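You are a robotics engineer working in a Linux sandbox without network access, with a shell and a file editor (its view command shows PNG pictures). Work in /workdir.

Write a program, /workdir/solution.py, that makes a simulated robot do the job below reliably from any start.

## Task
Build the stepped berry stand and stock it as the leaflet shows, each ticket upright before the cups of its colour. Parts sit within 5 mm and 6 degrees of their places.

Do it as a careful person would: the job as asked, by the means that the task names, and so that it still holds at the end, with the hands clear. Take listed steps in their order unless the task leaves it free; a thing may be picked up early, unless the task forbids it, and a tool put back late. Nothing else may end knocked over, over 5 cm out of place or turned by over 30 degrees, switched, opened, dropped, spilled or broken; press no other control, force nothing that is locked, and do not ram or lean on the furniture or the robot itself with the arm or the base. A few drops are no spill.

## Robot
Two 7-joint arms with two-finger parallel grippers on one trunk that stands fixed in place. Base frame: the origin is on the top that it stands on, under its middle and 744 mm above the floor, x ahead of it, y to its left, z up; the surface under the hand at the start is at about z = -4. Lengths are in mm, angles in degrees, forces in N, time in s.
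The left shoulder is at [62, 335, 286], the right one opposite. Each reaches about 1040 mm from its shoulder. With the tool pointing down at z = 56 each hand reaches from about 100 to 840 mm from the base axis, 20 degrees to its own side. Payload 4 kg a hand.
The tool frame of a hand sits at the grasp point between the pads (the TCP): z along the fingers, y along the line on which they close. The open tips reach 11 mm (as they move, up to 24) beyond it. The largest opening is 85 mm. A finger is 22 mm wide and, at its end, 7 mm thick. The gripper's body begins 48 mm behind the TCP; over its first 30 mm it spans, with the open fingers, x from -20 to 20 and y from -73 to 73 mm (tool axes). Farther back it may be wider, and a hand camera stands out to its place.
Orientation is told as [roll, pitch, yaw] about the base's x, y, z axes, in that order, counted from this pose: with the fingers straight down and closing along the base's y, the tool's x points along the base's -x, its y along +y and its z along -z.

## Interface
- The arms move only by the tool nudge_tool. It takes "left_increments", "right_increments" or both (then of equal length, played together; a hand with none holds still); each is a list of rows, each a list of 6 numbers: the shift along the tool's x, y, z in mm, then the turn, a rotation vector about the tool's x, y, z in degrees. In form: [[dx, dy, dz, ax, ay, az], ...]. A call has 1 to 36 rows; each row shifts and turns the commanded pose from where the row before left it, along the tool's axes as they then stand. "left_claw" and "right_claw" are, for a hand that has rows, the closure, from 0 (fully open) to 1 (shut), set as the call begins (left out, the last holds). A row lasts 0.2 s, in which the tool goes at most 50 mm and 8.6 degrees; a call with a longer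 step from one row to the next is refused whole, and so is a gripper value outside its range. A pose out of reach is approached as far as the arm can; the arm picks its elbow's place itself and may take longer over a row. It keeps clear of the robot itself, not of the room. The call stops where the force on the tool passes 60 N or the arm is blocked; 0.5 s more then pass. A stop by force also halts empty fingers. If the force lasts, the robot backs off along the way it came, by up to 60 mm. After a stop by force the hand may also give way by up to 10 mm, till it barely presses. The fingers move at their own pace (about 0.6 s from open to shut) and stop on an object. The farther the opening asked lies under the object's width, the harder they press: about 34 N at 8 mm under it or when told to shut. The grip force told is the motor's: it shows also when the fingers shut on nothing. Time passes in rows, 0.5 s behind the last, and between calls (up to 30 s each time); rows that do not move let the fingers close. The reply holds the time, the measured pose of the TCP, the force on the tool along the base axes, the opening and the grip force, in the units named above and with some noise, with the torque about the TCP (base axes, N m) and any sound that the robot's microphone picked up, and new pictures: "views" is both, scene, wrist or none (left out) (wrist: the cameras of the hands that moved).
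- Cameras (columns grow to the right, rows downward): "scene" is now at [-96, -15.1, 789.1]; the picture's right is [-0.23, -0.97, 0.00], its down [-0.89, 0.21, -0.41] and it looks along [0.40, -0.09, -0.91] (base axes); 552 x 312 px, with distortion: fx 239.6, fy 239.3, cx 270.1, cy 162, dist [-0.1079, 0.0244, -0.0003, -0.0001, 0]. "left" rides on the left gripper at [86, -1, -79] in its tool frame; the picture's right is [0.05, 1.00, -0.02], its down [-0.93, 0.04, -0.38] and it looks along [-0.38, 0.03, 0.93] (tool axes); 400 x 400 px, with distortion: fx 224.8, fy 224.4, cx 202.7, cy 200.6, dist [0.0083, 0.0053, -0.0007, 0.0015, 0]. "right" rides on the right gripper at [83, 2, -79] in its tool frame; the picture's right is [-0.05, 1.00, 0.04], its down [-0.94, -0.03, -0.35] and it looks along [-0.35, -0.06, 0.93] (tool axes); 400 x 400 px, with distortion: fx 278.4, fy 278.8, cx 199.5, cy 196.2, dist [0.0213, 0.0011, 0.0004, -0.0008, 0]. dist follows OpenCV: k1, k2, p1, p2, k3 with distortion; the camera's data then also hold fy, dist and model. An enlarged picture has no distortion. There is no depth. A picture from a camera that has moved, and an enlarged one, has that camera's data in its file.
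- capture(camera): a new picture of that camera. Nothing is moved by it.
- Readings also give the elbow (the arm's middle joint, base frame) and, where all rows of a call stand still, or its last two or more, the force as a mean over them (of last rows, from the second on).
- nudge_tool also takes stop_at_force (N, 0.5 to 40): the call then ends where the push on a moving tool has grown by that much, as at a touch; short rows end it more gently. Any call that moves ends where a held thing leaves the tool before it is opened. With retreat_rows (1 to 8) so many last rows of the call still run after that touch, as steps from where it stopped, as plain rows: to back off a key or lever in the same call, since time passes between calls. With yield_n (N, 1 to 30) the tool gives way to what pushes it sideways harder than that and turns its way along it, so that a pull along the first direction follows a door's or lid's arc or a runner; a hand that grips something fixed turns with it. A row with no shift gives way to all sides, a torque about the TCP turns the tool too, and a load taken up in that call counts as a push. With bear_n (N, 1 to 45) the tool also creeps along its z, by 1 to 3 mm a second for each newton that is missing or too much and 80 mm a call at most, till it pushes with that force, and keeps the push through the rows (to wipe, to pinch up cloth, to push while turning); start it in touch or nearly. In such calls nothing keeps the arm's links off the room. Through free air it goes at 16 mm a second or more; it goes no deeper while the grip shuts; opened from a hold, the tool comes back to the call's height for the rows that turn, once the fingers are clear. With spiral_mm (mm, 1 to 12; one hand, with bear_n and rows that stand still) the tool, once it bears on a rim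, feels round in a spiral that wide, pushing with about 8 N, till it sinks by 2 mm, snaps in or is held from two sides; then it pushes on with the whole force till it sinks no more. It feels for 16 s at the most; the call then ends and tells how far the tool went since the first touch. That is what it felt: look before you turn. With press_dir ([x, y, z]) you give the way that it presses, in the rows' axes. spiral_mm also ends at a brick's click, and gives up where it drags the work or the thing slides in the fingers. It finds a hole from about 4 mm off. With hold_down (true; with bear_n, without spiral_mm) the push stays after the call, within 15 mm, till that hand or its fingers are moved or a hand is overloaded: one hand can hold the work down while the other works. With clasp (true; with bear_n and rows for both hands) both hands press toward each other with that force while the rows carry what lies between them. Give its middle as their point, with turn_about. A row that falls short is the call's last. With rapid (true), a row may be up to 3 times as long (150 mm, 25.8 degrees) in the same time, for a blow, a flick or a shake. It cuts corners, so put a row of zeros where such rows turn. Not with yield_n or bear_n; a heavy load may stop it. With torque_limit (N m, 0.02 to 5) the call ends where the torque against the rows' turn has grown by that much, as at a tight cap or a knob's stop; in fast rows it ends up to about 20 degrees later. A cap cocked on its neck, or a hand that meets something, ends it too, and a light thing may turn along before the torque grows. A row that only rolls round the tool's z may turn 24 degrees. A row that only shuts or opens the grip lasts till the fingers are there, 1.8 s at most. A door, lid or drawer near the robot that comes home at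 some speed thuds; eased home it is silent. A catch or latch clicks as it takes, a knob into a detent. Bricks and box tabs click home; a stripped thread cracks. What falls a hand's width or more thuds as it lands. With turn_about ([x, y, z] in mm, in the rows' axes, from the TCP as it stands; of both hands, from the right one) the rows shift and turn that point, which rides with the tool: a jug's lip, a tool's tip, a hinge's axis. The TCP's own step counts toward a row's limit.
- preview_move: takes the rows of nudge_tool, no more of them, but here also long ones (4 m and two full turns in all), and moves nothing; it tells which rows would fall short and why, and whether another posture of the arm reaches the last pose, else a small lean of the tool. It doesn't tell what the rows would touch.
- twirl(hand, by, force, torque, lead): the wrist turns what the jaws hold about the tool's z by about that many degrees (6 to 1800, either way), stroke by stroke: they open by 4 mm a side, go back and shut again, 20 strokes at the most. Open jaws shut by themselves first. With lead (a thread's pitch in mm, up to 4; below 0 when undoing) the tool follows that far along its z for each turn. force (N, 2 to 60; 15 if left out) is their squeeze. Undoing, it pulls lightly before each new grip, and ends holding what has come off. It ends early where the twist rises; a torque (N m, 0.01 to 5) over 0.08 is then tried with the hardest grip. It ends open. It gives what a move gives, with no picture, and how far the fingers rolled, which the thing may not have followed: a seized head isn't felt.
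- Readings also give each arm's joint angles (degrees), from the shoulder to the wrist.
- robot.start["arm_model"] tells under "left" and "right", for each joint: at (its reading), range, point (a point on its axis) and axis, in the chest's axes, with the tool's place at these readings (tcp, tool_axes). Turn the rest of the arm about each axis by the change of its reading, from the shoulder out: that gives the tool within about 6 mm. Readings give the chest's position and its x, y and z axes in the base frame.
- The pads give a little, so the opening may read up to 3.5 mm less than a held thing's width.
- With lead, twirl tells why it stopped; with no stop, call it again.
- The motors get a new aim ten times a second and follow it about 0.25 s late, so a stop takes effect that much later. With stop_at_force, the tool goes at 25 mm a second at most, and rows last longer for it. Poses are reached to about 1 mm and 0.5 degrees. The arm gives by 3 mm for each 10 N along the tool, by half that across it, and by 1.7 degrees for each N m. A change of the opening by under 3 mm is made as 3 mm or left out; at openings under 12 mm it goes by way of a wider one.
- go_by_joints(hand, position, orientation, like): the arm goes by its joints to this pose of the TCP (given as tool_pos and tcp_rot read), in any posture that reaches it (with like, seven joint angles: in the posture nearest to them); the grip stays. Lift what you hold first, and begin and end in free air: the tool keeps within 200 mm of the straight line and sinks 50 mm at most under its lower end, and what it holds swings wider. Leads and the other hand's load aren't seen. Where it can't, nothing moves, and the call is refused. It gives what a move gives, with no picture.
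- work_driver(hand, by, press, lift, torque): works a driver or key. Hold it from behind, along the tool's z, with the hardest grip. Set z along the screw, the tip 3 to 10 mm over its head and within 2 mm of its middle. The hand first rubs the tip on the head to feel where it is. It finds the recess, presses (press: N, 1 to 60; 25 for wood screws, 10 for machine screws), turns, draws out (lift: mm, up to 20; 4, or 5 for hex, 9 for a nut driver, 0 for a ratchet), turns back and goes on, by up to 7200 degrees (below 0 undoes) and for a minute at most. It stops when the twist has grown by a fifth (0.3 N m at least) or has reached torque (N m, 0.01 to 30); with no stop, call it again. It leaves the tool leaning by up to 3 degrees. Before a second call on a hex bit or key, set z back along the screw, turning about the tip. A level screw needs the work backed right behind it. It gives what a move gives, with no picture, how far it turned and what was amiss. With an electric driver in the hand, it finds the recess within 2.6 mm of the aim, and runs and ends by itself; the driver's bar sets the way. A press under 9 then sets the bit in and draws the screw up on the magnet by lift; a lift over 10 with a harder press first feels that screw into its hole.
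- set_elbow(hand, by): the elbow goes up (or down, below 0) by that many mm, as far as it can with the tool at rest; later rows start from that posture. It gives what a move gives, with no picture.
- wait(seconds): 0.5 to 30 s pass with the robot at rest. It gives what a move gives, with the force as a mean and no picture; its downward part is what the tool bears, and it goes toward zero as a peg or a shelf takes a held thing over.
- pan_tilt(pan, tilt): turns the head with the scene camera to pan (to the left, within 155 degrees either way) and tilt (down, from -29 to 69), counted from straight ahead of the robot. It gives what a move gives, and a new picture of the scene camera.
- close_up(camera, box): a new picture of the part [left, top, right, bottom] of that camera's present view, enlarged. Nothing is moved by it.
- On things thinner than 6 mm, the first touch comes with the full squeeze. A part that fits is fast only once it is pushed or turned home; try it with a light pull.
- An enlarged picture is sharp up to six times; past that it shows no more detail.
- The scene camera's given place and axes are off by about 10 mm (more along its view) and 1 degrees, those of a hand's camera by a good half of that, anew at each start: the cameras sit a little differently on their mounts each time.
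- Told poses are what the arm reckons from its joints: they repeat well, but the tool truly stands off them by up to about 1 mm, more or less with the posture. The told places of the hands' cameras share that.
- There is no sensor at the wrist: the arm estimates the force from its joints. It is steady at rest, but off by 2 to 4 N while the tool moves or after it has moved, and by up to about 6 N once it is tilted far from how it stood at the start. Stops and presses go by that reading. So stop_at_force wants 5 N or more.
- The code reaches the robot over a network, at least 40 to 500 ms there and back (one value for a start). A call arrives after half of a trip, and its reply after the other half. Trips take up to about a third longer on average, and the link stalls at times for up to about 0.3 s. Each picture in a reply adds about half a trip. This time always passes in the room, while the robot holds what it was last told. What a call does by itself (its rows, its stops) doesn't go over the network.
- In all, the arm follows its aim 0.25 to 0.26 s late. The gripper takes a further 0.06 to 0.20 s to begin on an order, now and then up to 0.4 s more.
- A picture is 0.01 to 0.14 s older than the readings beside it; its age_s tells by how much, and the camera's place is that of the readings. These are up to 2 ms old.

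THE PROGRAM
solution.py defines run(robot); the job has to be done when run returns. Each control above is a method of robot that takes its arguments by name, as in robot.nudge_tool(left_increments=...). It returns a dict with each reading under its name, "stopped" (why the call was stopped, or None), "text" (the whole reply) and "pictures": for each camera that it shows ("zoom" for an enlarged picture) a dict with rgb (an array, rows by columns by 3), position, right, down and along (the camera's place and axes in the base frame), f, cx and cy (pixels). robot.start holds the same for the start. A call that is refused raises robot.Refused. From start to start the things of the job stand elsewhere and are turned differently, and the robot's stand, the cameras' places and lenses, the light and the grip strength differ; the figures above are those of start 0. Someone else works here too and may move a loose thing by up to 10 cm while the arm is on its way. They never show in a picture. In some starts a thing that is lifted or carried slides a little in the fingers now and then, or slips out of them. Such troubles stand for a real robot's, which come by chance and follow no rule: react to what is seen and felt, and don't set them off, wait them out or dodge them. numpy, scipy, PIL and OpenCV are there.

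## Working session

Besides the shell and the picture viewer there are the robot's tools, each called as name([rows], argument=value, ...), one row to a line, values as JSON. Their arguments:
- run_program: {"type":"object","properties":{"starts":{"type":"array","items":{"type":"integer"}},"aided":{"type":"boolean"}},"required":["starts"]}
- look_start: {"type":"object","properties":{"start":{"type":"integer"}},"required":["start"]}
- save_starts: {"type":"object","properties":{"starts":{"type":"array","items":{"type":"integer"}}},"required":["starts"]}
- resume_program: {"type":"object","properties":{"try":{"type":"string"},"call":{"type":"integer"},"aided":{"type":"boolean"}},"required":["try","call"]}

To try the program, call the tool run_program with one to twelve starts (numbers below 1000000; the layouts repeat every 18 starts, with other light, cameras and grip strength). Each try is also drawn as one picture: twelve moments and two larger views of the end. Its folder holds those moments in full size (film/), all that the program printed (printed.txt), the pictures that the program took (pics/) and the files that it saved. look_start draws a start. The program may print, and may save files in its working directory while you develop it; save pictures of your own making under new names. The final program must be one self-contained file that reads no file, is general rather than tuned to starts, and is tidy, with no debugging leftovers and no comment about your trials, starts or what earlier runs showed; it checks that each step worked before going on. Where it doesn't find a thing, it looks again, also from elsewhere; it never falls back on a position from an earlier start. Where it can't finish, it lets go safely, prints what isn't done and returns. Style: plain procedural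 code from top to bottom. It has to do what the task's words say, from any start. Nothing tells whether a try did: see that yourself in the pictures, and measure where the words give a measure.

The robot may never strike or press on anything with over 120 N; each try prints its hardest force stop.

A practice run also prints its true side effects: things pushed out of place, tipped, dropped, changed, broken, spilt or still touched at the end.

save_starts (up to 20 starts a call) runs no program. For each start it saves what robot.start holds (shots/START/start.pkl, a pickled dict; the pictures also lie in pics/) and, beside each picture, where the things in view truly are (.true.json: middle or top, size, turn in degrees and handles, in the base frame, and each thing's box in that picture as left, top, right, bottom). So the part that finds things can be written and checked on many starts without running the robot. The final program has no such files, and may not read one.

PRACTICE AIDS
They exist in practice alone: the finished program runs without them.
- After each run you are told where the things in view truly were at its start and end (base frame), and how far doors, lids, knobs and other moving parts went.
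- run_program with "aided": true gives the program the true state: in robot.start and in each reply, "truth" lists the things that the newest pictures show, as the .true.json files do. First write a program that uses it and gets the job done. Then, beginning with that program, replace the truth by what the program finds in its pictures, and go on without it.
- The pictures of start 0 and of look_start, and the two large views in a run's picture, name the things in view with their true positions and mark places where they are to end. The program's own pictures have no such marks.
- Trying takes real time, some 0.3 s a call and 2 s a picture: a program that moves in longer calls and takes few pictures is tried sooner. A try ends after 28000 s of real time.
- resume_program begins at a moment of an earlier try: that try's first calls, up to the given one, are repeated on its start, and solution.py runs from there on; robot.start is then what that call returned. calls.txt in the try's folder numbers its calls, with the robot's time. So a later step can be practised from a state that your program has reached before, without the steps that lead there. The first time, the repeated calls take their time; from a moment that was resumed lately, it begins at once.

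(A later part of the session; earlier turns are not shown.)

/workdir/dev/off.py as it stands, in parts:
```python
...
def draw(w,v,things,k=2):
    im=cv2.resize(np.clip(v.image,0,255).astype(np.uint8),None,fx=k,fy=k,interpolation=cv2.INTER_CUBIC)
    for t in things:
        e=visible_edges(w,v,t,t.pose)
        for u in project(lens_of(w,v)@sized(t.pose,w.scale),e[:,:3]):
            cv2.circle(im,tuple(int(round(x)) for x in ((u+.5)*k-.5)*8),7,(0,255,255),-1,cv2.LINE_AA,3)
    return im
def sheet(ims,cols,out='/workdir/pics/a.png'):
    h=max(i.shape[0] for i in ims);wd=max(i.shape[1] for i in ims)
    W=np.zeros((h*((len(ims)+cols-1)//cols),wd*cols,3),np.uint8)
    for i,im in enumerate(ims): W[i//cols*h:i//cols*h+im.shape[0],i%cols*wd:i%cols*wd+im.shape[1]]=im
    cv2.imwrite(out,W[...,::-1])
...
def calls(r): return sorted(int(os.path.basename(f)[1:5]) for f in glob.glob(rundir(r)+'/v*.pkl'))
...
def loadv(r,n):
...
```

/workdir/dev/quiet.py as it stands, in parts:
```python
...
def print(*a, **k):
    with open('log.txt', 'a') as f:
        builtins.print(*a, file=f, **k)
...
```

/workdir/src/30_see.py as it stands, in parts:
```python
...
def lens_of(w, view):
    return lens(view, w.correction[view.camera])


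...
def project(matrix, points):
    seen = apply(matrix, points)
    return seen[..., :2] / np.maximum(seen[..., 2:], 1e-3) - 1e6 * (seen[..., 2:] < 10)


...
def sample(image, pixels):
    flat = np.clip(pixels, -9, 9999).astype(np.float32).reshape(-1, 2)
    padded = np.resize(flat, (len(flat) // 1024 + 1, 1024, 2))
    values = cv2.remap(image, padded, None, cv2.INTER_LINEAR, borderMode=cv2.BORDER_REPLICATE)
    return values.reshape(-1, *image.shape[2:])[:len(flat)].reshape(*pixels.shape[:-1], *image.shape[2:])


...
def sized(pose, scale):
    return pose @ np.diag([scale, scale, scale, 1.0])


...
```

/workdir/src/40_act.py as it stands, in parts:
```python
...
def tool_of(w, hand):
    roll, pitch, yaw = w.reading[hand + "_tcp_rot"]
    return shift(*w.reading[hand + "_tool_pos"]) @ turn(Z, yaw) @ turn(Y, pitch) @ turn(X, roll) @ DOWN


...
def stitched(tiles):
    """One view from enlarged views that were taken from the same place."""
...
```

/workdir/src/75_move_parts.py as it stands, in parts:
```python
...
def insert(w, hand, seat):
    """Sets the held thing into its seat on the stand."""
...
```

```bash
cd /workdir; for s in 1 3 7 8 10 11 12; do echo "=== $s" $(grep -h "^strength" runs/020_start$s/log.txt); grep -h "TROUBLE\|LOST\|SOUND\|GLIDE\|SLID\|^open" runs/020_start$s/log.txt | cut -c1-170 | uniq -c | head -12; done; grep -h "^  grip -[23]" runs/020_start{1,3,7,8,11,12}/log.txt | tr -d '\n' | sed 's/  grip/ |/g'
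```

```text
=== 1 strength 69.8 strength 70.6
      2 TROUBLE: the red cup slides in the fingers.
      3 TROUBLE: the red cup is not where it was.
      1 open ['red cup', 'blue cup', 'blue cup', 'blue cup', 'green cup', 'green cup', 'green cup', 'red ticket', 'blue ticket', 'green ticket']
=== 3 strength 37.2 strength 52.6
      1   board 0.19 0.41 SLID  held [0.02 1.33 0.78 0.25 0.04 0.26] 12.7 42.0
      1 TROUBLE: the red cup slides in the fingers.
      1 TROUBLE: the red cup is not where it was.
      1   red cup 0.79TROUBLE: the red cup is not where it was.
      1 TROUBLE: the red cup slides in the fingers.
      1 open ['red cup', 'blue cup', 'blue cup', 'blue cup', 'green cup', 'green cup', 'green cup', 'red ticket', 'blue ticket', 'green ticket']
=== 7 strength 43.2 strength 38.6
      1   red cup 0.0TROUBLE: the red cup is not where it was.
      3 TROUBLE: the red cup slides in the fingers.
      1 TROUBLE: the red cup is not where it was.
      1 open ['red cup', 'blue cup', 'blue cup', 'blue cup', 'green cup', 'green cup', 'green cup', 'red ticket', 'blue ticket', 'green ticket']
=== 8 strength 46.5 strength 46.9
      1 LOST []
      1 TROUBLE: the tread slipped out.
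      1 TROUBLE: stopped (left hand): the held thing left the tool; the commanded pose is now the measured one.
      1 LOST []
      1 TROUBLE: the tread slipped out.
      1   board 0.41 0.88 SLID  held [-1.03 -0.17  2.34 -0.02 -0.11  0.39] 50.0 33.4
      1 TROUBLE: the blue cup slides in the fingers.
      1 TROUBLE: the blue cup is not where it was.
      1 TROUBLE: the blue cup slides in the fingers.
      2 TROUBLE: no blue cup can be taken to its seat.
      1 open ['blue cup', 'green cup', 'green cup', 'green cup', 'red ticket', 'blue ticket', 'green ticket']
=== 10 strength 34.1 strength 35.0
      1 LOST []
      1 TROUBLE: the side slipped out.
      1    [109] SOUND ['heard: thud']
      3 TROUBLE: no side can be taken to its seat.
      1 open ['side', 'tread', 'tread', 'tread', 'red cup', 'red cup', 'red cup', 'blue cup', 'blue cup', 'blue cup', 'green cup', 'green cup', 'green cup', 'red ticket', 'blue t
=== 11 strength 49.5 strength 56.1
      1   board 0.23 0.92 SLID  held [ 0.03  0.46 -0.21  0.01  0.14 -0.2 ] 52.2 61.3
      1 open []
=== 12 strength 30.0 strength 29.6
      1   board 0.62 0.89 SLID  held [-1.15  0.03  6.26 -0.07  4.72 -0.08] 12.0 28.8
      1   board 0.19 0.9 SLID  held [ 0.59 -0.07  2.38  0.02  0.31 -0.21] 53.5 36.2
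      1   board 0.27 0.9 SLID  held [ 0.08 -0.31  3.18  0.07  0.61 -0.09] 53.5 36.1
      1   board 0.45 0.85 SLID  held [ 0.62  0.23  1.55  0.04 -1.64  0.02] 53.5 36.0
      1   board 0.64 0.8 SLID  held [-2.05  0.48  7.52 -0.32  2.59 -0.12] 3.9 33.2
      1 TROUBLE: go_by_joints was refused: it found no way there; nothing moved.
      1   board 0.43 0.96 SLID  held [ 1.16  0.28 -3.08  0.58 -2.47  0.17] 3.9 33.3
      1   board 0.54 0.66 SLID  held [-7.83 -0.42  9.51  0.17  7.71  0.15] 3.9 33.0
      1 open []
 | -2.2 -2.1 0.5 | -2.2 -1.3 0.5 | -2.5 -2.1 0.9 | -2.8 -2.1 0.4 | -3.1 -2.9 1.0 | -3.4 -2.9 1.5 | -2.2 -1.7 0.7 | -2.2 -1.7 1.7 | -2.5 -2.5 1.2 | -2.8 -2.5 0.2 | -3.1 -2.5 0.2 | -3.4 -3.3 1.6 | -2.2 -1.3 2.8 | -2.2 -1.3 1.3 | -2.2 -1.8 0.4 | -2.5 -2.3 1.7 | -2.8 -2.3 1.6 | -3.1 -2.5 2.8 | -3.4 -3.7 7.8 | -2.2 -1.8 1.2 | -2.5 -1.8 0.1 | -2.8 -2.3 2.3 | -3.1 -2.3 1.7 | -3.4 -2.5 3.3 | -2.3 -3.1 3.8 | -2.3 -3.1 3.2 | -2.6 -3.1 3.7 | -2.3 -1.6 0.3 | -2.6 -2.4 1.1 | -2.9 -3.5 3.7 | -3.2 -4.1 4.1 | -3.5 -4.1 4.6 | -2.3 -2.0 1.3 | -2.6 -2.4 1.6 | -2.9 -2.4 1.3 | -3.2 -2.7 1.8 | -3.5 -4.1 4.5 | -2.3 -1.6 0.1 | -2.6 -2.4 1.1 | -2.9 -2.4 0.3 | -3.2 -2.7 1.1 | -3.5 -4.1 4.2 | -2.2 -1.2 1.3 | -2.2 -2.5 4.3 | -2.2 -1.2 1.3 | -2.2 -1.7 0.3 | -2.2 -2.5 4.9 | -2.5 -1.7 1.7 | -2.8 -2.0 2.2 | -3.1 -2.5 0.0 | -3.4 -3.6 0.0 | -2.2 -2.5 4.6 | -2.2 -1.7 0.0 | -2.5 -2.8 0.1 | -2.8 -2.8 0.0 | -3.1 -2.8 0.1 | -3.4 -3.6 0.1 | -2.2 -2.3 6.3 | -2.5 -2.7 7.6 | -2.2 -1.6 0.9 | -2.2 -1.6 1.2 | -2.2 -1.2 1.8 | -2.2 -1.2 1.3 | -2.2 -2.3 6.6 | -2.2 -1.6 1.5 | -2.2 -1.6 1.0 | -2.2 -2.3 5.6 | -3.2 -1.7 1.8 | -3.2 -2.2 2.5 | -3.2 -1.7 2.4 | -3.2 -2.2 2.8 | -3.2 -1.7 2.2 | -3.2 -1.7 2.8 | -3.2 -1.7 1.8 | -3.2 -1.7 2.9 | -3.2 -1.7 2.6
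```

```bash
cd /workdir && for s in 1 7; do echo == $s; grep -m1 -B13 -A5 "slides in the" runs/020_start$s/log.txt | cut -c1-110; done; echo == 8;  grep -B7 -A1 "^LOST" runs/020_start8/log.txt | cut -c1-130;  echo == 10;  grep -B5 -A6 "^LOST" runs/020_start10/log.txt | cut -c1-130; sed -n 100,112p runs/020_start10/calls.txt
```

```text
== 1
  loose [-0.24  0.41  0.05 -0.  ] 0.9
  loose [0.11 0.03 0.07 0.  ] 0.89
  loose [ 0.12 -0.17  0.03  0.  ] 0.84
  grip -2.2 -1.3 0.5
  match 0.95  held [ 1.25  0.    5.87 -0.    0.5   0.  ] 43.6 0.1
  grip -2.5 -2.1 0.9
  match 0.94  held [ 0.    0.    0.52 -0.    1.   -0.  ] 42.8 0.0
  grip -2.8 -2.1 0.4
  match 0.92  held [ 0.05  0.    0.5  -0.    0.5  -0.  ] 42.8 0.1
  grip -3.1 -2.9 1.0
  match 0.95  held [-0.08  0.    0.54 -0.    1.5  -0.  ] 42.0 1.5
  grip -3.4 -2.9 1.5
  match 0.94  held [-0.03  0.    0.52 -0.    1.   -0.  ] 42.0 1.4
TROUBLE: the red cup slides in the fingers.
== call 283 clock 421.6 cpu 45
red cup right cost 1.4 lean 12 [ 226.78 -596.32   -8.77]
  loose [1.09 0.36 0.04 0.  ] 0.92
  loose [0.28 0.06 0.05 0.  ] 0.84
  loose [0.07 0.1  0.04 0.  ] 0.79
== 7
  loose [ 0.36 -0.13  0.04 -0.  ] 0.73
  loose [ 0.1  -0.1   0.08  0.  ] 0.75
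  loose [ 0.01  0.49  0.08 -0.  ] 0.77
  grip -2.3 -1.6 0.3
  match 0.95  held [-0.    0.02  4.5   0.   -0.   -0.  ] 49.6 0.9
  grip -2.6 -2.4 1.1
  match 0.98  held [-0.04  0.    0.5  -0.    0.5  -0.  ] 48.8 0.7
  grip -2.9 -3.5 3.7
  match 0.9  held [ 0.  0. -0.  0.  0. -0.] 47.7 3.4
  grip -3.2 -4.1 4.1
  match 0.97  held [ 0.5  0.   0.  -0.   0.   0. ] 47.1 3.9
  grip -3.5 -4.1 4.6
  match 0.97  held [-0.04  0.    0.   -0.    0.5  -0.  ] 47.1 4.2
TROUBLE: the red cup slides in the fingers.
== call 346 clock 594.5 cpu 49
red cup left cost 4.1 lean 1 [ 248.32 -247.79  -14.52]
  loose [0.32 1.7  0.04 0.  ] 0.49
  loose [-0.15  0.22  0.01  0.  ] 0.51
  loose [-0.48  0.21  0.01 -0.  ] 0.54
== 8
  loose [-0.25  0.1   0.13 -0.02] 0.97
  loose [-0.01 -0.09  0.1  -0.02] 0.97
  loose [ 0.33 -0.13 -0.15 -0.  ] 0.97
  loose [-0.27  0.01  0.17  0.01] 0.93
  grip -6.0 0.2 33.8
   [136] nudge_tool stopped: stopped in row 11 (left hand): the held thing left the tool; the commanded pose is now the
  held [ 0.  0.  0. -0.  0. -0.] 42.9 0.1
LOST []
TROUBLE: the tread slipped out.
--
  loose [ 0.48  0.22 -0.04  0.01] 0.85
  grip -6.0 0.2 34.1
  board 0.8 0.8  held [-0.2   0.65 -0.02  0.03 -0.07  0.09] 50.0 33.5
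   [222] go_by_joints stopped: stopped (left hand): the held thing left the tool; the commanded pose is now the measured 
TROUBLE: stopped (left hand): the held thing left the tool; the commanded pose is now the measured one.
== call 222 clock 395.4 cpu 46
  held [0. 0. 0. 0. 0. 0.] 43.2 0.1
LOST []
TROUBLE: the tread slipped out.
== 10
  loose [-0.24  0.16 -0.13 -0.04] 0.96
  loose [-0.23 -0.04 -0.25 -0.03] 0.89
  loose [-0.04 -0.16 -0.06  0.01] 0.89
  grip -7.3 0.2 36.2
  held [0. 0. 0. 0. 0. 0.] 7.9 17.7
LOST []
TROUBLE: the side slipped out.
== call 107 clock 188.6 cpu 27
   [109] SOUND ['heard: thud']
  side 0.51missing ['side']
TROUBLE: no side can be taken to its seat.
== call 121 clock 199.8 cpu 29
100 181.6 s close_up
101 183.9 s nudge_tool
102 184.1 s close_up
103 185.8 s nudge_tool
104 188.6 s nudge_tool
105 188.8 s close_up
106 189.1 s close_up
107 189.3 s capture
108 191.3 s nudge_tool
109 193.1 s nudge_tool
110 194.4 s nudge_tool
111 198.7 s go_by_joints
112 199.8 s wait
```

```bash
cd /workdir && cat > /tmp/a.py <<'E'
import sys;sys.path.insert(0,'dev')
from off import *
ims=[]
print([n for n in calls('020_start8') if 130<n<155 or 215<n<240])
for r,n in [('020_start10',102),('020_start10',105),('020_start10',106),('020_start10',114),('020_start8',137),('020_start8',223),('020_start8',224),('020_start10',117)]:
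    w,v=loadv(r,n);ims.append(draw(w,v,[t for t in w.things if t.pose is not None and t.kind in('side','tread')],1))
    print(tool_of(w,'left')[:3,3],tool_of(w,'right')[:3,3])
sheet(ims,4)
E
python3 /tmp/a.py; sed -n '134,137p;218,223p' runs/020_start8/calls.txt
```

```text
[132, 134, 137, 138, 145, 146, 147, 148, 149, 150, 151, 152, 153, 216, 218, 221, 223, 224, 231, 232, 233, 234, 235, 236, 237, 238, 239]
[454.7 253.7  64. ] [ 428.6 -328.9  673.4]
[455.  254.2 139.7] [ 428.7 -328.9  673.4]
[455.  254.2 139.7] [ 428.7 -328.9  673.4]
[428.6 328.7 673.7] [ 428.6 -329.   673.4]
[473.2 422.   94.9] [ 428.5 -329.1  673.9]
[276.1 423.1 106.2] [ 428.1 -329.   674.2]
[276.1 423.1 106.2] [ 428.1 -329.   674.2]
[428.6 328.7 673.7] [ 428.6 -329.   673.4]
134 256.2 s close_up
135 258.5 s nudge_tool
136 261.3 s nudge_tool
137 261.5 s close_up
218 387.9 s close_up
219 389.9 s nudge_tool
220 392.8 s nudge_tool
221 393.0 s close_up
222 395.4 s go_by_joints
223 395.7 s close_up
```

View /workdir/pics/a.png

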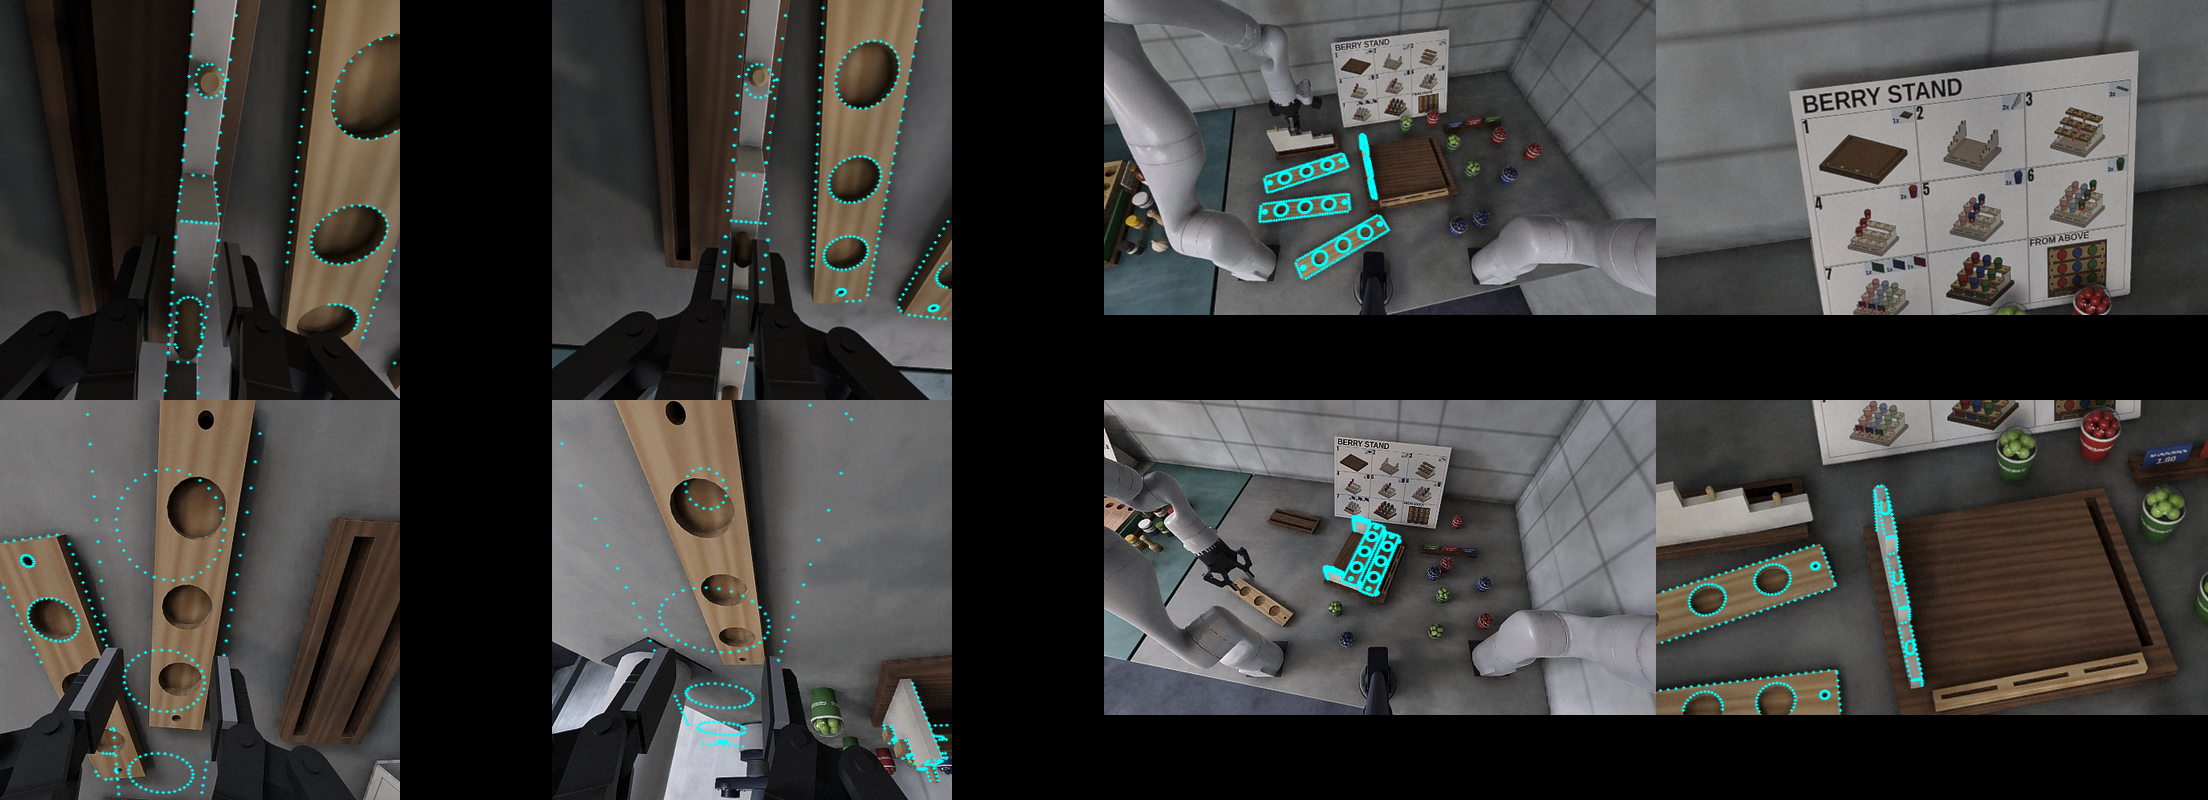

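```bash
cd /workdir && grep -B3 -A2 "refused" runs/020_start12/log.txt | cut -c1-120; cut -c1-300 runs/020_start9/log.txt; cat > /tmp/a.py <<'E'
import sys;sys.path.insert(0,'dev')
from off import *
ims=[]
c=calls('020_start9');print(c)
tiles=[loadv('020_start9',n)[1] for n in c if loadv('020_start9',n)[1].camera=='scene'][-9:]
v=stitched(tiles);ims.append(cv2.resize(v.image,None,fx=.6,fy=.6,interpolation=cv2.INTER_AREA).astype(np.uint8))
row=[]
for r,n in(('019_start0',542),('019_start0',570),('019_start0',598)):
    w,v=loadv(r,n);th=[t for t in w.held.values() if t][0]
    x,z=np.meshgrid(np.arange(-30,30,.25),np.arange(42,-2,-.25))
    row.append(sample(v.image,project(lens_of(w,v)@sized(th.pose,w.scale),np.stack([x,0*x,z],-1))).astype(np.uint8))
ims.append(np.vstack(row));sheet(ims,2)
E
python3 /tmp/a.py
```

```text
  loose [-0.01  0.15 -0.01 -0.06] 1.0
  grip -4.0 -0.1 33.0
  board 0.64 0.8 SLID  held [-2.05  0.48  7.52 -0.32  2.59 -0.12] 3.9 33.2
TROUBLE: go_by_joints was refused: it found no way there; nothing moved.
== call 538 clock 942.6 cpu 88
  board 0.8 0.83  held [-0.   -0.1   0.   -0.05 -0.   -0.03] 3.9 33.5
strength 53.6
strength 53.6
calibrated {'left': array([ -1.66,  -0.58, -11.17,   0.16,  -0.27,   0.23,  -0.01]), 'right': array([ 3.13, -2.26, -0.38, -0.41,  0.73, -0.19,  0.04]), 'scene': array([-3.57,  0.38, -3.03,  0.2 , -0.06,  0.7 ,  0.  ])} [0.37 0.43 0.72 0.06 0.05 0.05 0.19 0.4  0.36 0.65 0.05 0.06 0.06 0.19 4.89 3.91 
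[6, 7, 8, 9, 10, 11, 12, 13, 14, 19, 22, 25, 28, 31, 34, 37, 44, 47, 50, 53, 56, 59, 62]
```

View /workdir/pics/a.png

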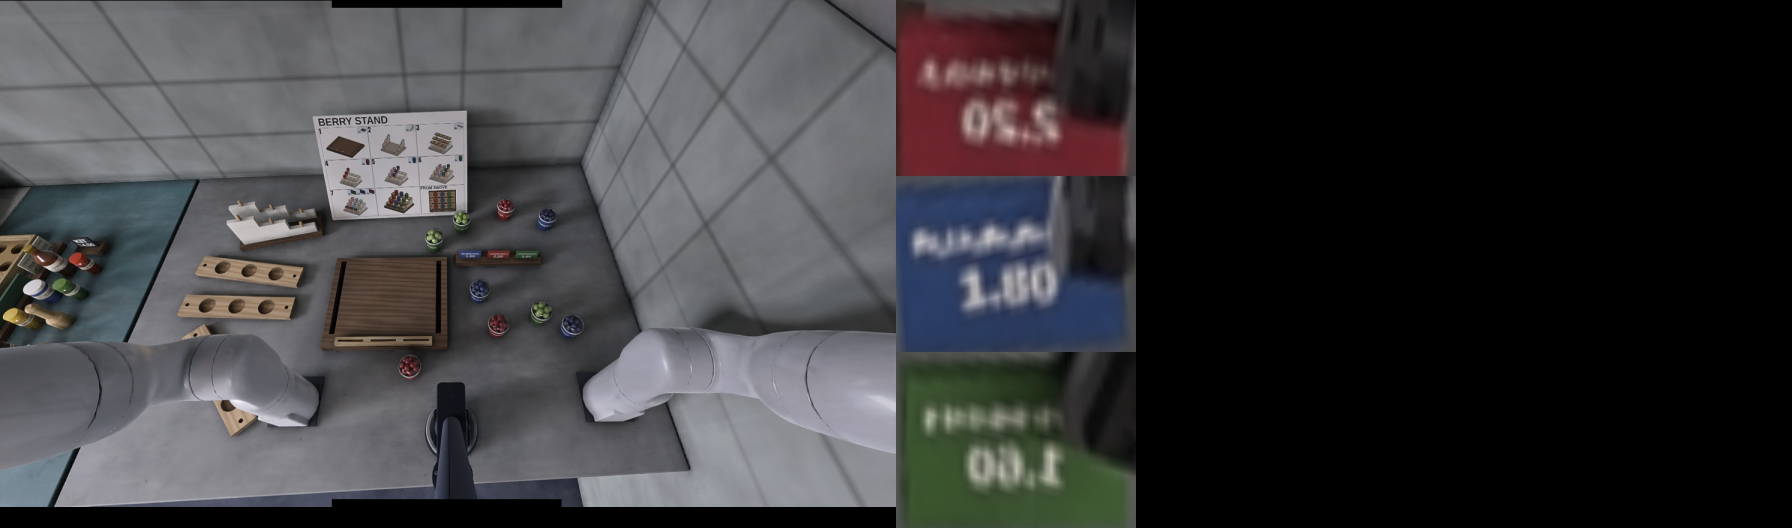

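```bash
cd /workdir && wc -l src/*.py && cat src/00_head.py src/10_geom.py src/20_shapes.py
```

```text
   57 src/00_head.py
  148 src/10_geom.py
  179 src/20_shapes.py
   71 src/25_clear.py
  121 src/30_see.py
  221 src/40_act.py
  214 src/50_find.py
  127 src/60_survey.py
   79 src/70_plan.py
  286 src/75_move_parts.py
   87 src/80_world.py
 1590 total
"""Builds the stepped berry stand and stocks it as the leaflet shows.

Lengths are in mm and angles in degrees. A pose is a 4 x 4 matrix in the base frame.
"""
from types import SimpleNamespace

import cv2
import numpy as np
from scipy import ndimage
from scipy.sparse.csgraph import dijkstra
from scipy.spatial.transform import Rotation

HANDS = ("left", "right")
X, Y, Z = np.eye(3)
DOWN = np.diag([-1.0, 1.0, -1.0, 1.0])
PARKED = np.array([0.0, -22.0, 0.0, 80.0, 0.0, 65.0, 0.0])
HOVER, LIFT = 100, 75  # how far off the tool waits before a grip, and how high it lifts
SPARE, SLACK = 15, 8.5  # how much wider than a thing the fingers open to take it and to leave it

# Proportions of the kit; its size is measured. A part's origin is the middle of its foot, x runs along it.
# The plinth's ticket rail lies toward -y, a side's highest step toward +x.
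PLINTH = SimpleNamespace(length=288, width=240, height=21.8, groove_x=123.2, groove_y=10.9, groove_length=198,
                         groove_width=12.85, rail_y=-108.5, rail_length=218.6, rail_width=17.8, rail_top=33.8, pitch=73.55,
                         slot_length=57.25, slot_width=4.85, groove_floor=4, slot_floor=22)
SIDE = SimpleNamespace(run=65.45, thickness=11.9, low=37.7, rise=31.7, peg_radius=3.9, peg_shoulder=13.5, peg_height=16)
TREAD = SimpleNamespace(length=274, width=53.6, height=12.9, hole_x=123.1, hole_radius=4.4, pitch=73.4, pocket_radius=19.75,
                        pocket_floor=4)
TICKET = SimpleNamespace(length=55.55, thickness=3.97, height=39.7)
CUP = SimpleNamespace(foot_radius=17.4, neck_radius=22.6, neck=43.5, rim_radius=23.7, rim=45.8, mouth_radius=21.7, height=65.3)
RACK = SimpleNamespace(floor=4, depth=16)
LEAFLET = SimpleNamespace(width=438, height=310, slope=60)
# How far under a part's width the fingers close, for a weak and for a strong gripper (its force in N when shut).
STRENGTHS = (30, 45)
SQUEEZE = {"side": (8, 6), "tread": (8, 6), "cup": (3.2, 2.2), "ticket": (4, 4)}
# How deep a part's seat is, and how far above the seat's floor it is let go.
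ENTRY = {"side": 18, "tread": 16, "cup": 9, "ticket": 12}
LET_GO = {"side": 0, "tread": 0, "cup": 0, "ticket": 4}
# Share of its outline that a picture has to show for a part to count as seen.
TRUST = {"side": 0.45, "tread": 0.8, "cup": 0.4, "ticket": 0.5}

# Weights of red, green and blue that rise across an edge toward the named surface.
BRIGHT = np.array([0.33, 0.34, 0.33])
WOODEN = np.array([1.0, 0.0, -1.0])
CHALKY = np.array([0.0, 0.3, 0.7])
COLOURS = {"red": np.array([0.8, -0.8, 0.0]), "green": np.array([-0.7, 1.5, -0.8]), "blue": np.array([-0.6, -0.5, 1.1])}
# Hue, its leeway and the least saturation of a paint, in the plane of log(red / green) and log(green / blue).
PAINTS = {"wood": (46, 34, 0.12), "red": (-6, 24, 0.35), "green": (118, 34, 0.18), "blue": (-110, 32, 0.15)}


class Trouble(Exception):
    """A step did not work out."""


def varied(record, **changes):
    return SimpleNamespace(**{**vars(record), **changes})


# ---------------------------------------------------------------- poses

def shift(x=0.0, y=0.0, z=0.0):
    pose = np.eye(4)
    pose[:3, 3] = x, y, z
    return pose


def turn(axis, angle):
    """Pose, or array of poses, turned about an axis through the origin."""
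    angle = np.radians(np.asarray(angle, float))[..., None, None]
    cross = np.zeros((4, 4))
    cross[:3, :3] = np.cross(np.eye(3), axis)
    return np.eye(4) + np.sin(angle) * cross + (1 - np.cos(angle)) * (cross @ cross)


def twist(values):
    """Pose from a shift and a rotation vector."""
    pose = shift(*values[:3])
    pose[:3, :3] = cv2.Rodrigues(np.radians(np.asarray(values[3:6], float)))[0]
    return pose


def rotation_vector(pose):
    return Rotation.from_matrix(pose[..., :3, :3]).as_rotvec(degrees=True)


def inverse(pose):
    return np.linalg.inv(pose)


def apply(pose, points):
    points = np.asarray(points, float)
    if pose.ndim == 2:
        return points @ pose[:3, :3].T + pose[:3, 3]
    return points @ pose[..., :3, :3].swapaxes(-1, -2) + pose[..., None, :3, 3]


def length(vectors):
    return np.linalg.norm(vectors, axis=-1)


def unit(vectors):
    return vectors / np.maximum(length(vectors), 1e-9)[..., None]


def wrap(angle):
    return (angle + 180.0) % 360.0 - 180.0


def bearing(x, y):
    return np.degrees(np.arctan2(y, x))


def yaw_of(pose):
    return bearing(pose[0, 0], pose[1, 0])


def tilt_of(pose):
    return np.degrees(np.arccos(np.clip(pose[2, 2], -1, 1)))


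def gap(a, b):
    """Distance and angle between two poses."""
    return length(a[:3, 3] - b[:3, 3]), length(rotation_vector(inverse(a) @ b))


def between(a, b, share):
    pose = a @ twist(np.r_[0, 0, 0, rotation_vector(inverse(a) @ b) * share])
    pose[:3, 3] += (b[:3, 3] - a[:3, 3]) * share
    return pose


# ---------------------------------------------------------------- arm kinematics

def chain(arm, joints):
    """Tool poses, joint places and joint axes for rows of joint angles."""
    joints = np.atleast_2d(joints)
    pose = np.tile(arm.chest, (len(joints), 1, 1))
    places, axes = [], []
    for i, (point, axis) in enumerate(zip(arm.points, arm.axes)):
        places.append(pose[:, :3, :3] @ point + pose[:, :3, 3])
        axes.append(pose[:, :3, :3] @ axis)
        link = turn(axis, joints[:, i] - arm.at[i])
        link[:, :3, 3] = point - link[:, :3, :3] @ point
        pose = pose @ link
    return pose @ arm.tool, np.stack(places, 1), np.stack(axes, 1)


def read_arm(start, hand):
    model = start["arm_model"][hand]
    chest, tool = shift(*start["chest position"]), shift(*model["tcp"])
    chest[:3, :3] = Rotation.from_matrix(np.array(start["chest axes"]).T).as_matrix()
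    tool[:3, :3] = Rotation.from_matrix(np.array(model["tool_axes"]).T).as_matrix()
    arm = SimpleNamespace(chest=chest, tool=tool, at=np.array(model["at"]), limits=np.array(model["range"]),
                          points=np.array(model["point"]), axes=unit(np.array(model["axis"])))
    arm.upright, places, axes = (value[0] for value in chain(arm, np.zeros(7)))
    arm.signs = np.sign(axes @ (Y + Z))
    arm.shoulder = np.r_[places[0, :2], places[1, 2]]
    arm.links = np.diff([places[1, 2], places[3, 2], places[5, 2], arm.upright[2, 3]])
    return arm


def follow(arm, joints, poses, rounds=3):
    """Least joint motion that brings the tool to nearby poses, and whether it gets there."""
    joints = np.array(np.atleast_2d(joints), float)
    for _ in range(rounds + 1):
        tool, places, axes = chain(arm, joints)
        miss = np.c_[(poses[..., :3, 3] - tool[:, :3, 3]) / 1000,
                     np.radians(rotation_vector(poses[..., :3, :3] @ tool[:, :3, :3].swapaxes(1, 2)))]
        rates = np.concatenate([np.cross(axes, tool[:, None, :3, 3] - places) / 1000, axes], 2)
        step = rates @ np.linalg.solve(rates.swapaxes(1, 2) @ rates + 1e-5 * np.eye(6), miss[..., None])
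        joints += np.clip(np.degrees(step[..., 0]), -20, 20)
    return joints, length(miss) < 1.5e-3


def postures(arm, poses, swivels):
    """Joint angles for tool poses, the elbow swung from its highest place by the given angles."""
    upper, fore, hand = arm.links
    reach = poses[:, :3, 3] - hand * poses[:, :3, 2] - arm.shoulder
    span = np.clip(length(reach), 1.1 * (upper - fore), 0.999 * (upper + fore))
    along = unit(reach)
    side = unit(np.cross(Z, along))
    out = (upper ** 2 - fore ** 2 + span ** 2) / (2 * span)
    swivels = np.radians(swivels)[:, None]
    elbow = along * out[:, None] + np.sqrt(upper ** 2 - out ** 2)[:, None] * (
        np.cos(swivels) * np.cross(along, side) + np.sin(swivels) * side)
    sense = np.where((elbow[:, :2] * along[:, :2]).sum(1) < 0, -1.0, 1.0)
    frame = np.tile(np.eye(4), (len(poses), 1, 1))
    joints = []
    for link, sign in ((elbow, sense), (along * span[:, None] - elbow, 1.0), (poses[:, :3, 2], None)):
        x, y, z = np.einsum("nij,ni->jn", frame[:, :3, :3], link)
        if sign is None:
            sign = np.where(x < -np.abs(y), -1.0, 1.0)
        joints += [bearing(sign * x, sign * y), sign * bearing(z, np.hypot(x, y))]
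        frame = frame @ turn(Z, joints[-2]) @ turn(Y, joints[-1])
    rest = frame[:, :3, :3].swapaxes(1, 2) @ poses[:, :3, :3] @ arm.upright[:3, :3].T
    joints.append(bearing(rest[:, 0, 0], rest[:, 1, 0]))
    joints, reached = follow(arm, np.stack(joints, 1) * arm.signs, poses, 2)
    return wrap(joints), reached


def joint_room(arm, joints):
    """Degrees left to the nearest joint limit; a nearly straight or sharply bent elbow counts as one."""
    room = np.minimum(joints - arm.limits[:, 0], arm.limits[:, 1] - joints).min(-1)
    return np.minimum(room, 61 - np.abs(joints[..., 3] - 75))


# ---------------------------------------------------------------- shapes of the parts

def block(low, high, rounding=0.0):
    """A box with rounded edges as one row: axes, middle, half sizes, rounding."""
    low, high = np.asarray(low, float), np.asarray(high, float)
    return np.r_[np.eye(3).ravel(), (low + high) / 2, np.abs(high - low) / 2 - rounding, rounding]


def rod(a, b, radius):
    along = unit(np.subtract(b, a))
    side = unit(np.cross(along, np.eye(3)[np.argmin(np.abs(along))]))
    return np.r_[side, np.cross(along, side), along, np.add(a, b) / 2, 0, 0, length(np.subtract(b, a)) / 2, radius]


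def moved(blocks, pose, scale=1.0):
    blocks = np.reshape(blocks, (-1, 16))
    axes = blocks[:, :9].reshape(-1, 3, 3) @ pose[:3, :3].T
    return np.c_[axes.reshape(-1, 9), apply(pose, blocks[:, 9:12] * scale), blocks[:, 12:] * scale]


def within_blocks(points, blocks):
    """Coordinates of points in the axes of each block."""
    axes = blocks[:, :9].reshape(-1, 3, 3)
    local = points @ axes.reshape(-1, 3).T - np.einsum("nij,nj->ni", axes, blocks[:, 9:12]).ravel()
    return local.reshape(*points.shape[:-1], -1, 3)


def oblong(x, y, z, size_x, size_y):
    return np.array([[-1, -1, 0], [1, -1, 0], [1, 1, 0], [-1, 1, 0]]) * [size_x / 2, size_y / 2, 0] + [x, y, z]


def circle(x, y, z, radius, count=32):
    angle = np.arange(count) * 2 * np.pi / count
    return np.c_[x + radius * np.cos(angle), y + radius * np.sin(angle), np.full(count, z)]


def edge(a, b, inner, outer, tint, spacing):
    """Samples of an edge that shows while the face on its left is seen and the other is not.

    A row holds the place, the edge's direction, the two faces' normals and the colour weights.
    """
    count = max(1, round(length(b - a) / spacing))
    share = (np.arange(count)[:, None] + 1) / (count + 1)
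    return np.c_[a + (b - a) * share, np.tile(np.r_[unit(b - a), inner, outer, tint], (count, 1))]


def solid_edges(low, high, tint, spacing, parts="low high wall"):
    """Outline samples of the solid between two rings that run anticlockwise as seen from beyond the second."""
    up = unit(high.mean(0) - low.mean(0))
    walls = unit(np.cross(np.roll(low, -1, 0) - low, high - low))
    rows = []
    for i, wall in enumerate(walls):
        j = (i + 1) % len(walls)
        for part, a, b, other in (("low", low[i], low[j], -up), ("high", high[j], high[i], up),
                                  ("wall", low[j], high[j], walls[j])):
            if part in parts:
                rows += [edge(a, b, wall, other, tint, spacing), edge(b, a, other, wall, tint, spacing)]
    return np.vstack(rows)


def ring_edges(ring, tint, spacing):
    """Samples of a patch or hole on an upward face."""
    return np.vstack([edge(a, b, Z, -Z, tint, spacing) for a, b in zip(ring, np.roll(ring, -1, 0))])


def plinth_shape():
    p = PLINTH
    edges = [solid_edges(oblong(0, 0, 0, p.length, p.width), oblong(0, 0, p.height, p.length, p.width), WOODEN, 14),
             ring_edges(oblong(0, p.rail_y, p.rail_top, p.rail_length, p.rail_width), BRIGHT, 10)]
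    for i in (-1, 1):
        edges.append(ring_edges(oblong(i * p.groove_x, p.groove_y, p.height, p.groove_width, p.groove_length), -BRIGHT, 5))
    for i in (-1, 0, 1):
        edges.append(ring_edges(oblong(i * p.pitch, p.rail_y, p.rail_top, p.slot_length, p.slot_width), -BRIGHT, 6))
    blocks = [block([-p.length / 2, -p.width / 2, 0], [p.length / 2, p.width / 2, p.height]),
              block([-p.rail_length / 2, p.rail_y - p.rail_width / 2, 0],
                    [p.rail_length / 2, p.rail_y + p.rail_width / 2, p.rail_top])]
    return np.vstack(edges), np.array(blocks), np.vstack([circle(0, 0, p.height, 100, 8), oblong(0, 0, p.height, 200, 200)])


def side_shape():
    s = SIDE
    profile, edges, blocks = [[-1.5 * s.run, 0, 0]], [], []
    for i in range(3):
        x, top = (i - 1) * s.run, s.low + i * s.rise
        profile += [[x - s.run / 2, 0, top], [x + s.run / 2, 0, top]]
        edges += [solid_edges(circle(x, 0, top, s.peg_radius, 16), circle(x, 0, top + s.peg_shoulder, s.peg_radius, 16), WOODEN, 4),
                  ring_edges(oblong(x, 0, top, s.run, s.thickness), CHALKY, 6),
                  edge(*oblong(x, 0, top, s.run, s.thickness)[[3, 0]], Z, -Z, CHALKY, 1.5)]
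        blocks += [block([x - s.run / 2, -s.thickness / 2, 0], [1.5 * s.run, s.thickness / 2, top]),
                   block([x - 2.7, -2.7, top], [x + 2.7, 2.7, top + s.peg_height])]
    profile = np.array(profile + [[1.5 * s.run, 0, 0]])
    edges.append(solid_edges(profile - Y * s.thickness / 2, profile + Y * s.thickness / 2, CHALKY, 6))
    spots = [[(i - 1) * s.run + x, 0, s.low + i * s.rise - z] for i in range(3) for x, z in ((-24, 7), (-12, 1), (12, 1), (24, 7))]
    return np.vstack(edges), np.array(blocks), np.array(spots)


def tread_shape():
    t = TREAD
    edges = [solid_edges(oblong(0, 0, 0, t.length, t.width), oblong(0, 0, t.height, t.length, t.width), WOODEN, 8)]
    edges += [ring_edges(circle(i * t.pitch, 0, t.height, t.pocket_radius), -BRIGHT, 8) for i in (-1, 0, 1)]
    edges += [ring_edges(circle(i * t.hole_x, 0, t.height, t.hole_radius, 16), -BRIGHT, 8) for i in (-1, 1)]
    blocks = [block([-t.length / 2, -t.width / 2, 0], [t.length / 2, t.width / 2, t.height])]
    return np.vstack(edges), np.array(blocks), np.vstack([oblong(0, 0, t.height, x, 34) for x in (74, 200, 254)])


def ticket_shape(tint):
    t = TICKET
    edges = solid_edges(oblong(0, 0, 0, t.length, t.thickness), oblong(0, 0, t.height, t.length, t.thickness), tint, 2)
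    blocks = [block([-t.length / 2, -t.thickness / 2, 0], [t.length / 2, t.thickness / 2, t.height])]
    return edges, np.array(blocks), np.array([[x, 0, z] for x in (-22, -18, 18, 22) for z in (20, 36)])


def cup_shape(tint):
    c = CUP
    collar = circle(0, 0, c.neck, c.rim_radius, 48)
    edges = [solid_edges(circle(0, 0, 0, c.foot_radius), circle(0, 0, c.neck, c.neck_radius), tint, 3, "low wall"),
             solid_edges(collar, circle(0, 0, c.rim, c.rim_radius, 48), BRIGHT, 8, "low high"),
             ring_edges(circle(0, 0, c.rim, c.mouth_radius, 48), -BRIGHT, 8)]
    spots = np.vstack([circle(0, 0, z, radius, 8) for z, radius in ((2, 15), (25, 18), (49, 18), (58, 9))])
    return np.vstack(edges), np.array([block([-14, -14, c.rim], [14, 14, 0.93 * c.height])]), spots


def leaflet_shape():
    size = LEAFLET.width, LEAFLET.height
    blocks = [block([-size[0] / 2, 0, -6], [size[0] / 2, size[1], 0])]
    return ring_edges(oblong(0, size[1] / 2, 0, *size), BRIGHT, 12), np.array(blocks), oblong(0, size[1] / 2, 0, *np.subtract(size, 50))


def new_thing(kind, pose=None, colour=None):
    """A thing has edges to fit, spots that show its paint, a core that hides its own edges and blocks to keep clear of."""
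    shape, paint = {"plinth": (plinth_shape, "wood"), "side": (side_shape, "white"), "tread": (tread_shape, "wood"),
                    "ticket": (ticket_shape, colour), "cup": (cup_shape, colour), "leaflet": (leaflet_shape, "white")}[kind]
    edges, core, spots = shape(COLOURS[colour]) if colour else shape()
    blocks = np.array([rod(8 * Z, (CUP.rim + 1) * Z, CUP.rim_radius)]) if kind == "cup" else core
    return SimpleNamespace(kind=kind, colour=colour, name=f"{colour or ''} {kind}".strip(), pose=pose, edges=edges,
                           spots=spots, paint=paint, core=core, blocks=blocks, seat=None, home=None, misses=dict.fromkeys(HANDS, 0),
                           firmer=0.0, sunk=RACK.depth * (kind in ("side", "ticket")))


# ---------------------------------------------------------------- shape of the robot

def tip_reach(opening):
    """How far the finger tips stand out beyond the tool's middle."""
    return 24 - 57 * (1 - np.sqrt(1 - ((opening / 2 - 6) / 57) ** 2))


def hand_blocks(opening):
    """Five blocks for the body and the camera, then those of the fingers."""
    tip, half = tip_reach(opening), opening / 2
    blocks = [block([-20, -64 - opening / 10, -105], [20, 64 + opening / 10, -56], 8),
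              block([-38, -40, -200], [38, 40, -96], 20),
              block([-54, -17, -121], [-30, 17, -82]),
              block([64, -17, -116], [103, 17, -78], 8),
              block([36, -48, -170], [81, 48, -136], 6)]
    for sign in (-1, 1):
        blocks += [block([-11, sign * half, tip - 38], [11, sign * (half + 7), tip]),
                   block([-11, sign * half, tip - 40], [11, sign * (half + 13.5), tip - 6])]
        root, knuckle, back, heel, crank = [1, sign, 1] * np.array([
            [0, 13, -77], [0, half + 8, tip - 45], [0, half + 9, tip - 14], [0, half + 26, tip - 51],
            [0, 55 + opening / 11, -63 - opening / 4]])
        for a, b, width in ((root, knuckle, 19.5), (knuckle, heel, 14), (back, heel, 14), (heel, crank, 16)):
            link = block([-width, -length(b - a) / 2 - 6, -6], [width, length(b - a) / 2 + 6, 6], 4)
            blocks.append(moved(link, shift(*(a + b) / 2) @ turn(X, bearing(*(b - a)[1:])))[0])
    return np.array(blocks)


def arm_blocks(w, hand):
    arm = w.arms[hand]
    tool, places, _ = (value[0] for value in chain(arm, w.reading[hand + "_joint angles"]))
    bones = [arm.shoulder * [1, 1, 0], arm.shoulder, places[3], places[5], places[6]]
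    limbs = [rod(a, b, radius) for a, b, radius in zip(bones, bones[1:], (50, 60, 52, 44))]
    return np.vstack([limbs, moved(hand_blocks(w.reading[hand + "_width"]), tool)])


def mast_blocks():
    return np.array([block([-50, -50, -60], [50, 50, 34], 20), block([-75, -28, 20], [72, 28, 88], 4),
                     rod([0, 0, 70], [-160, 0, 780], 22), rod([-160, 0, 790], [-110, 0, 790], 75)])
```

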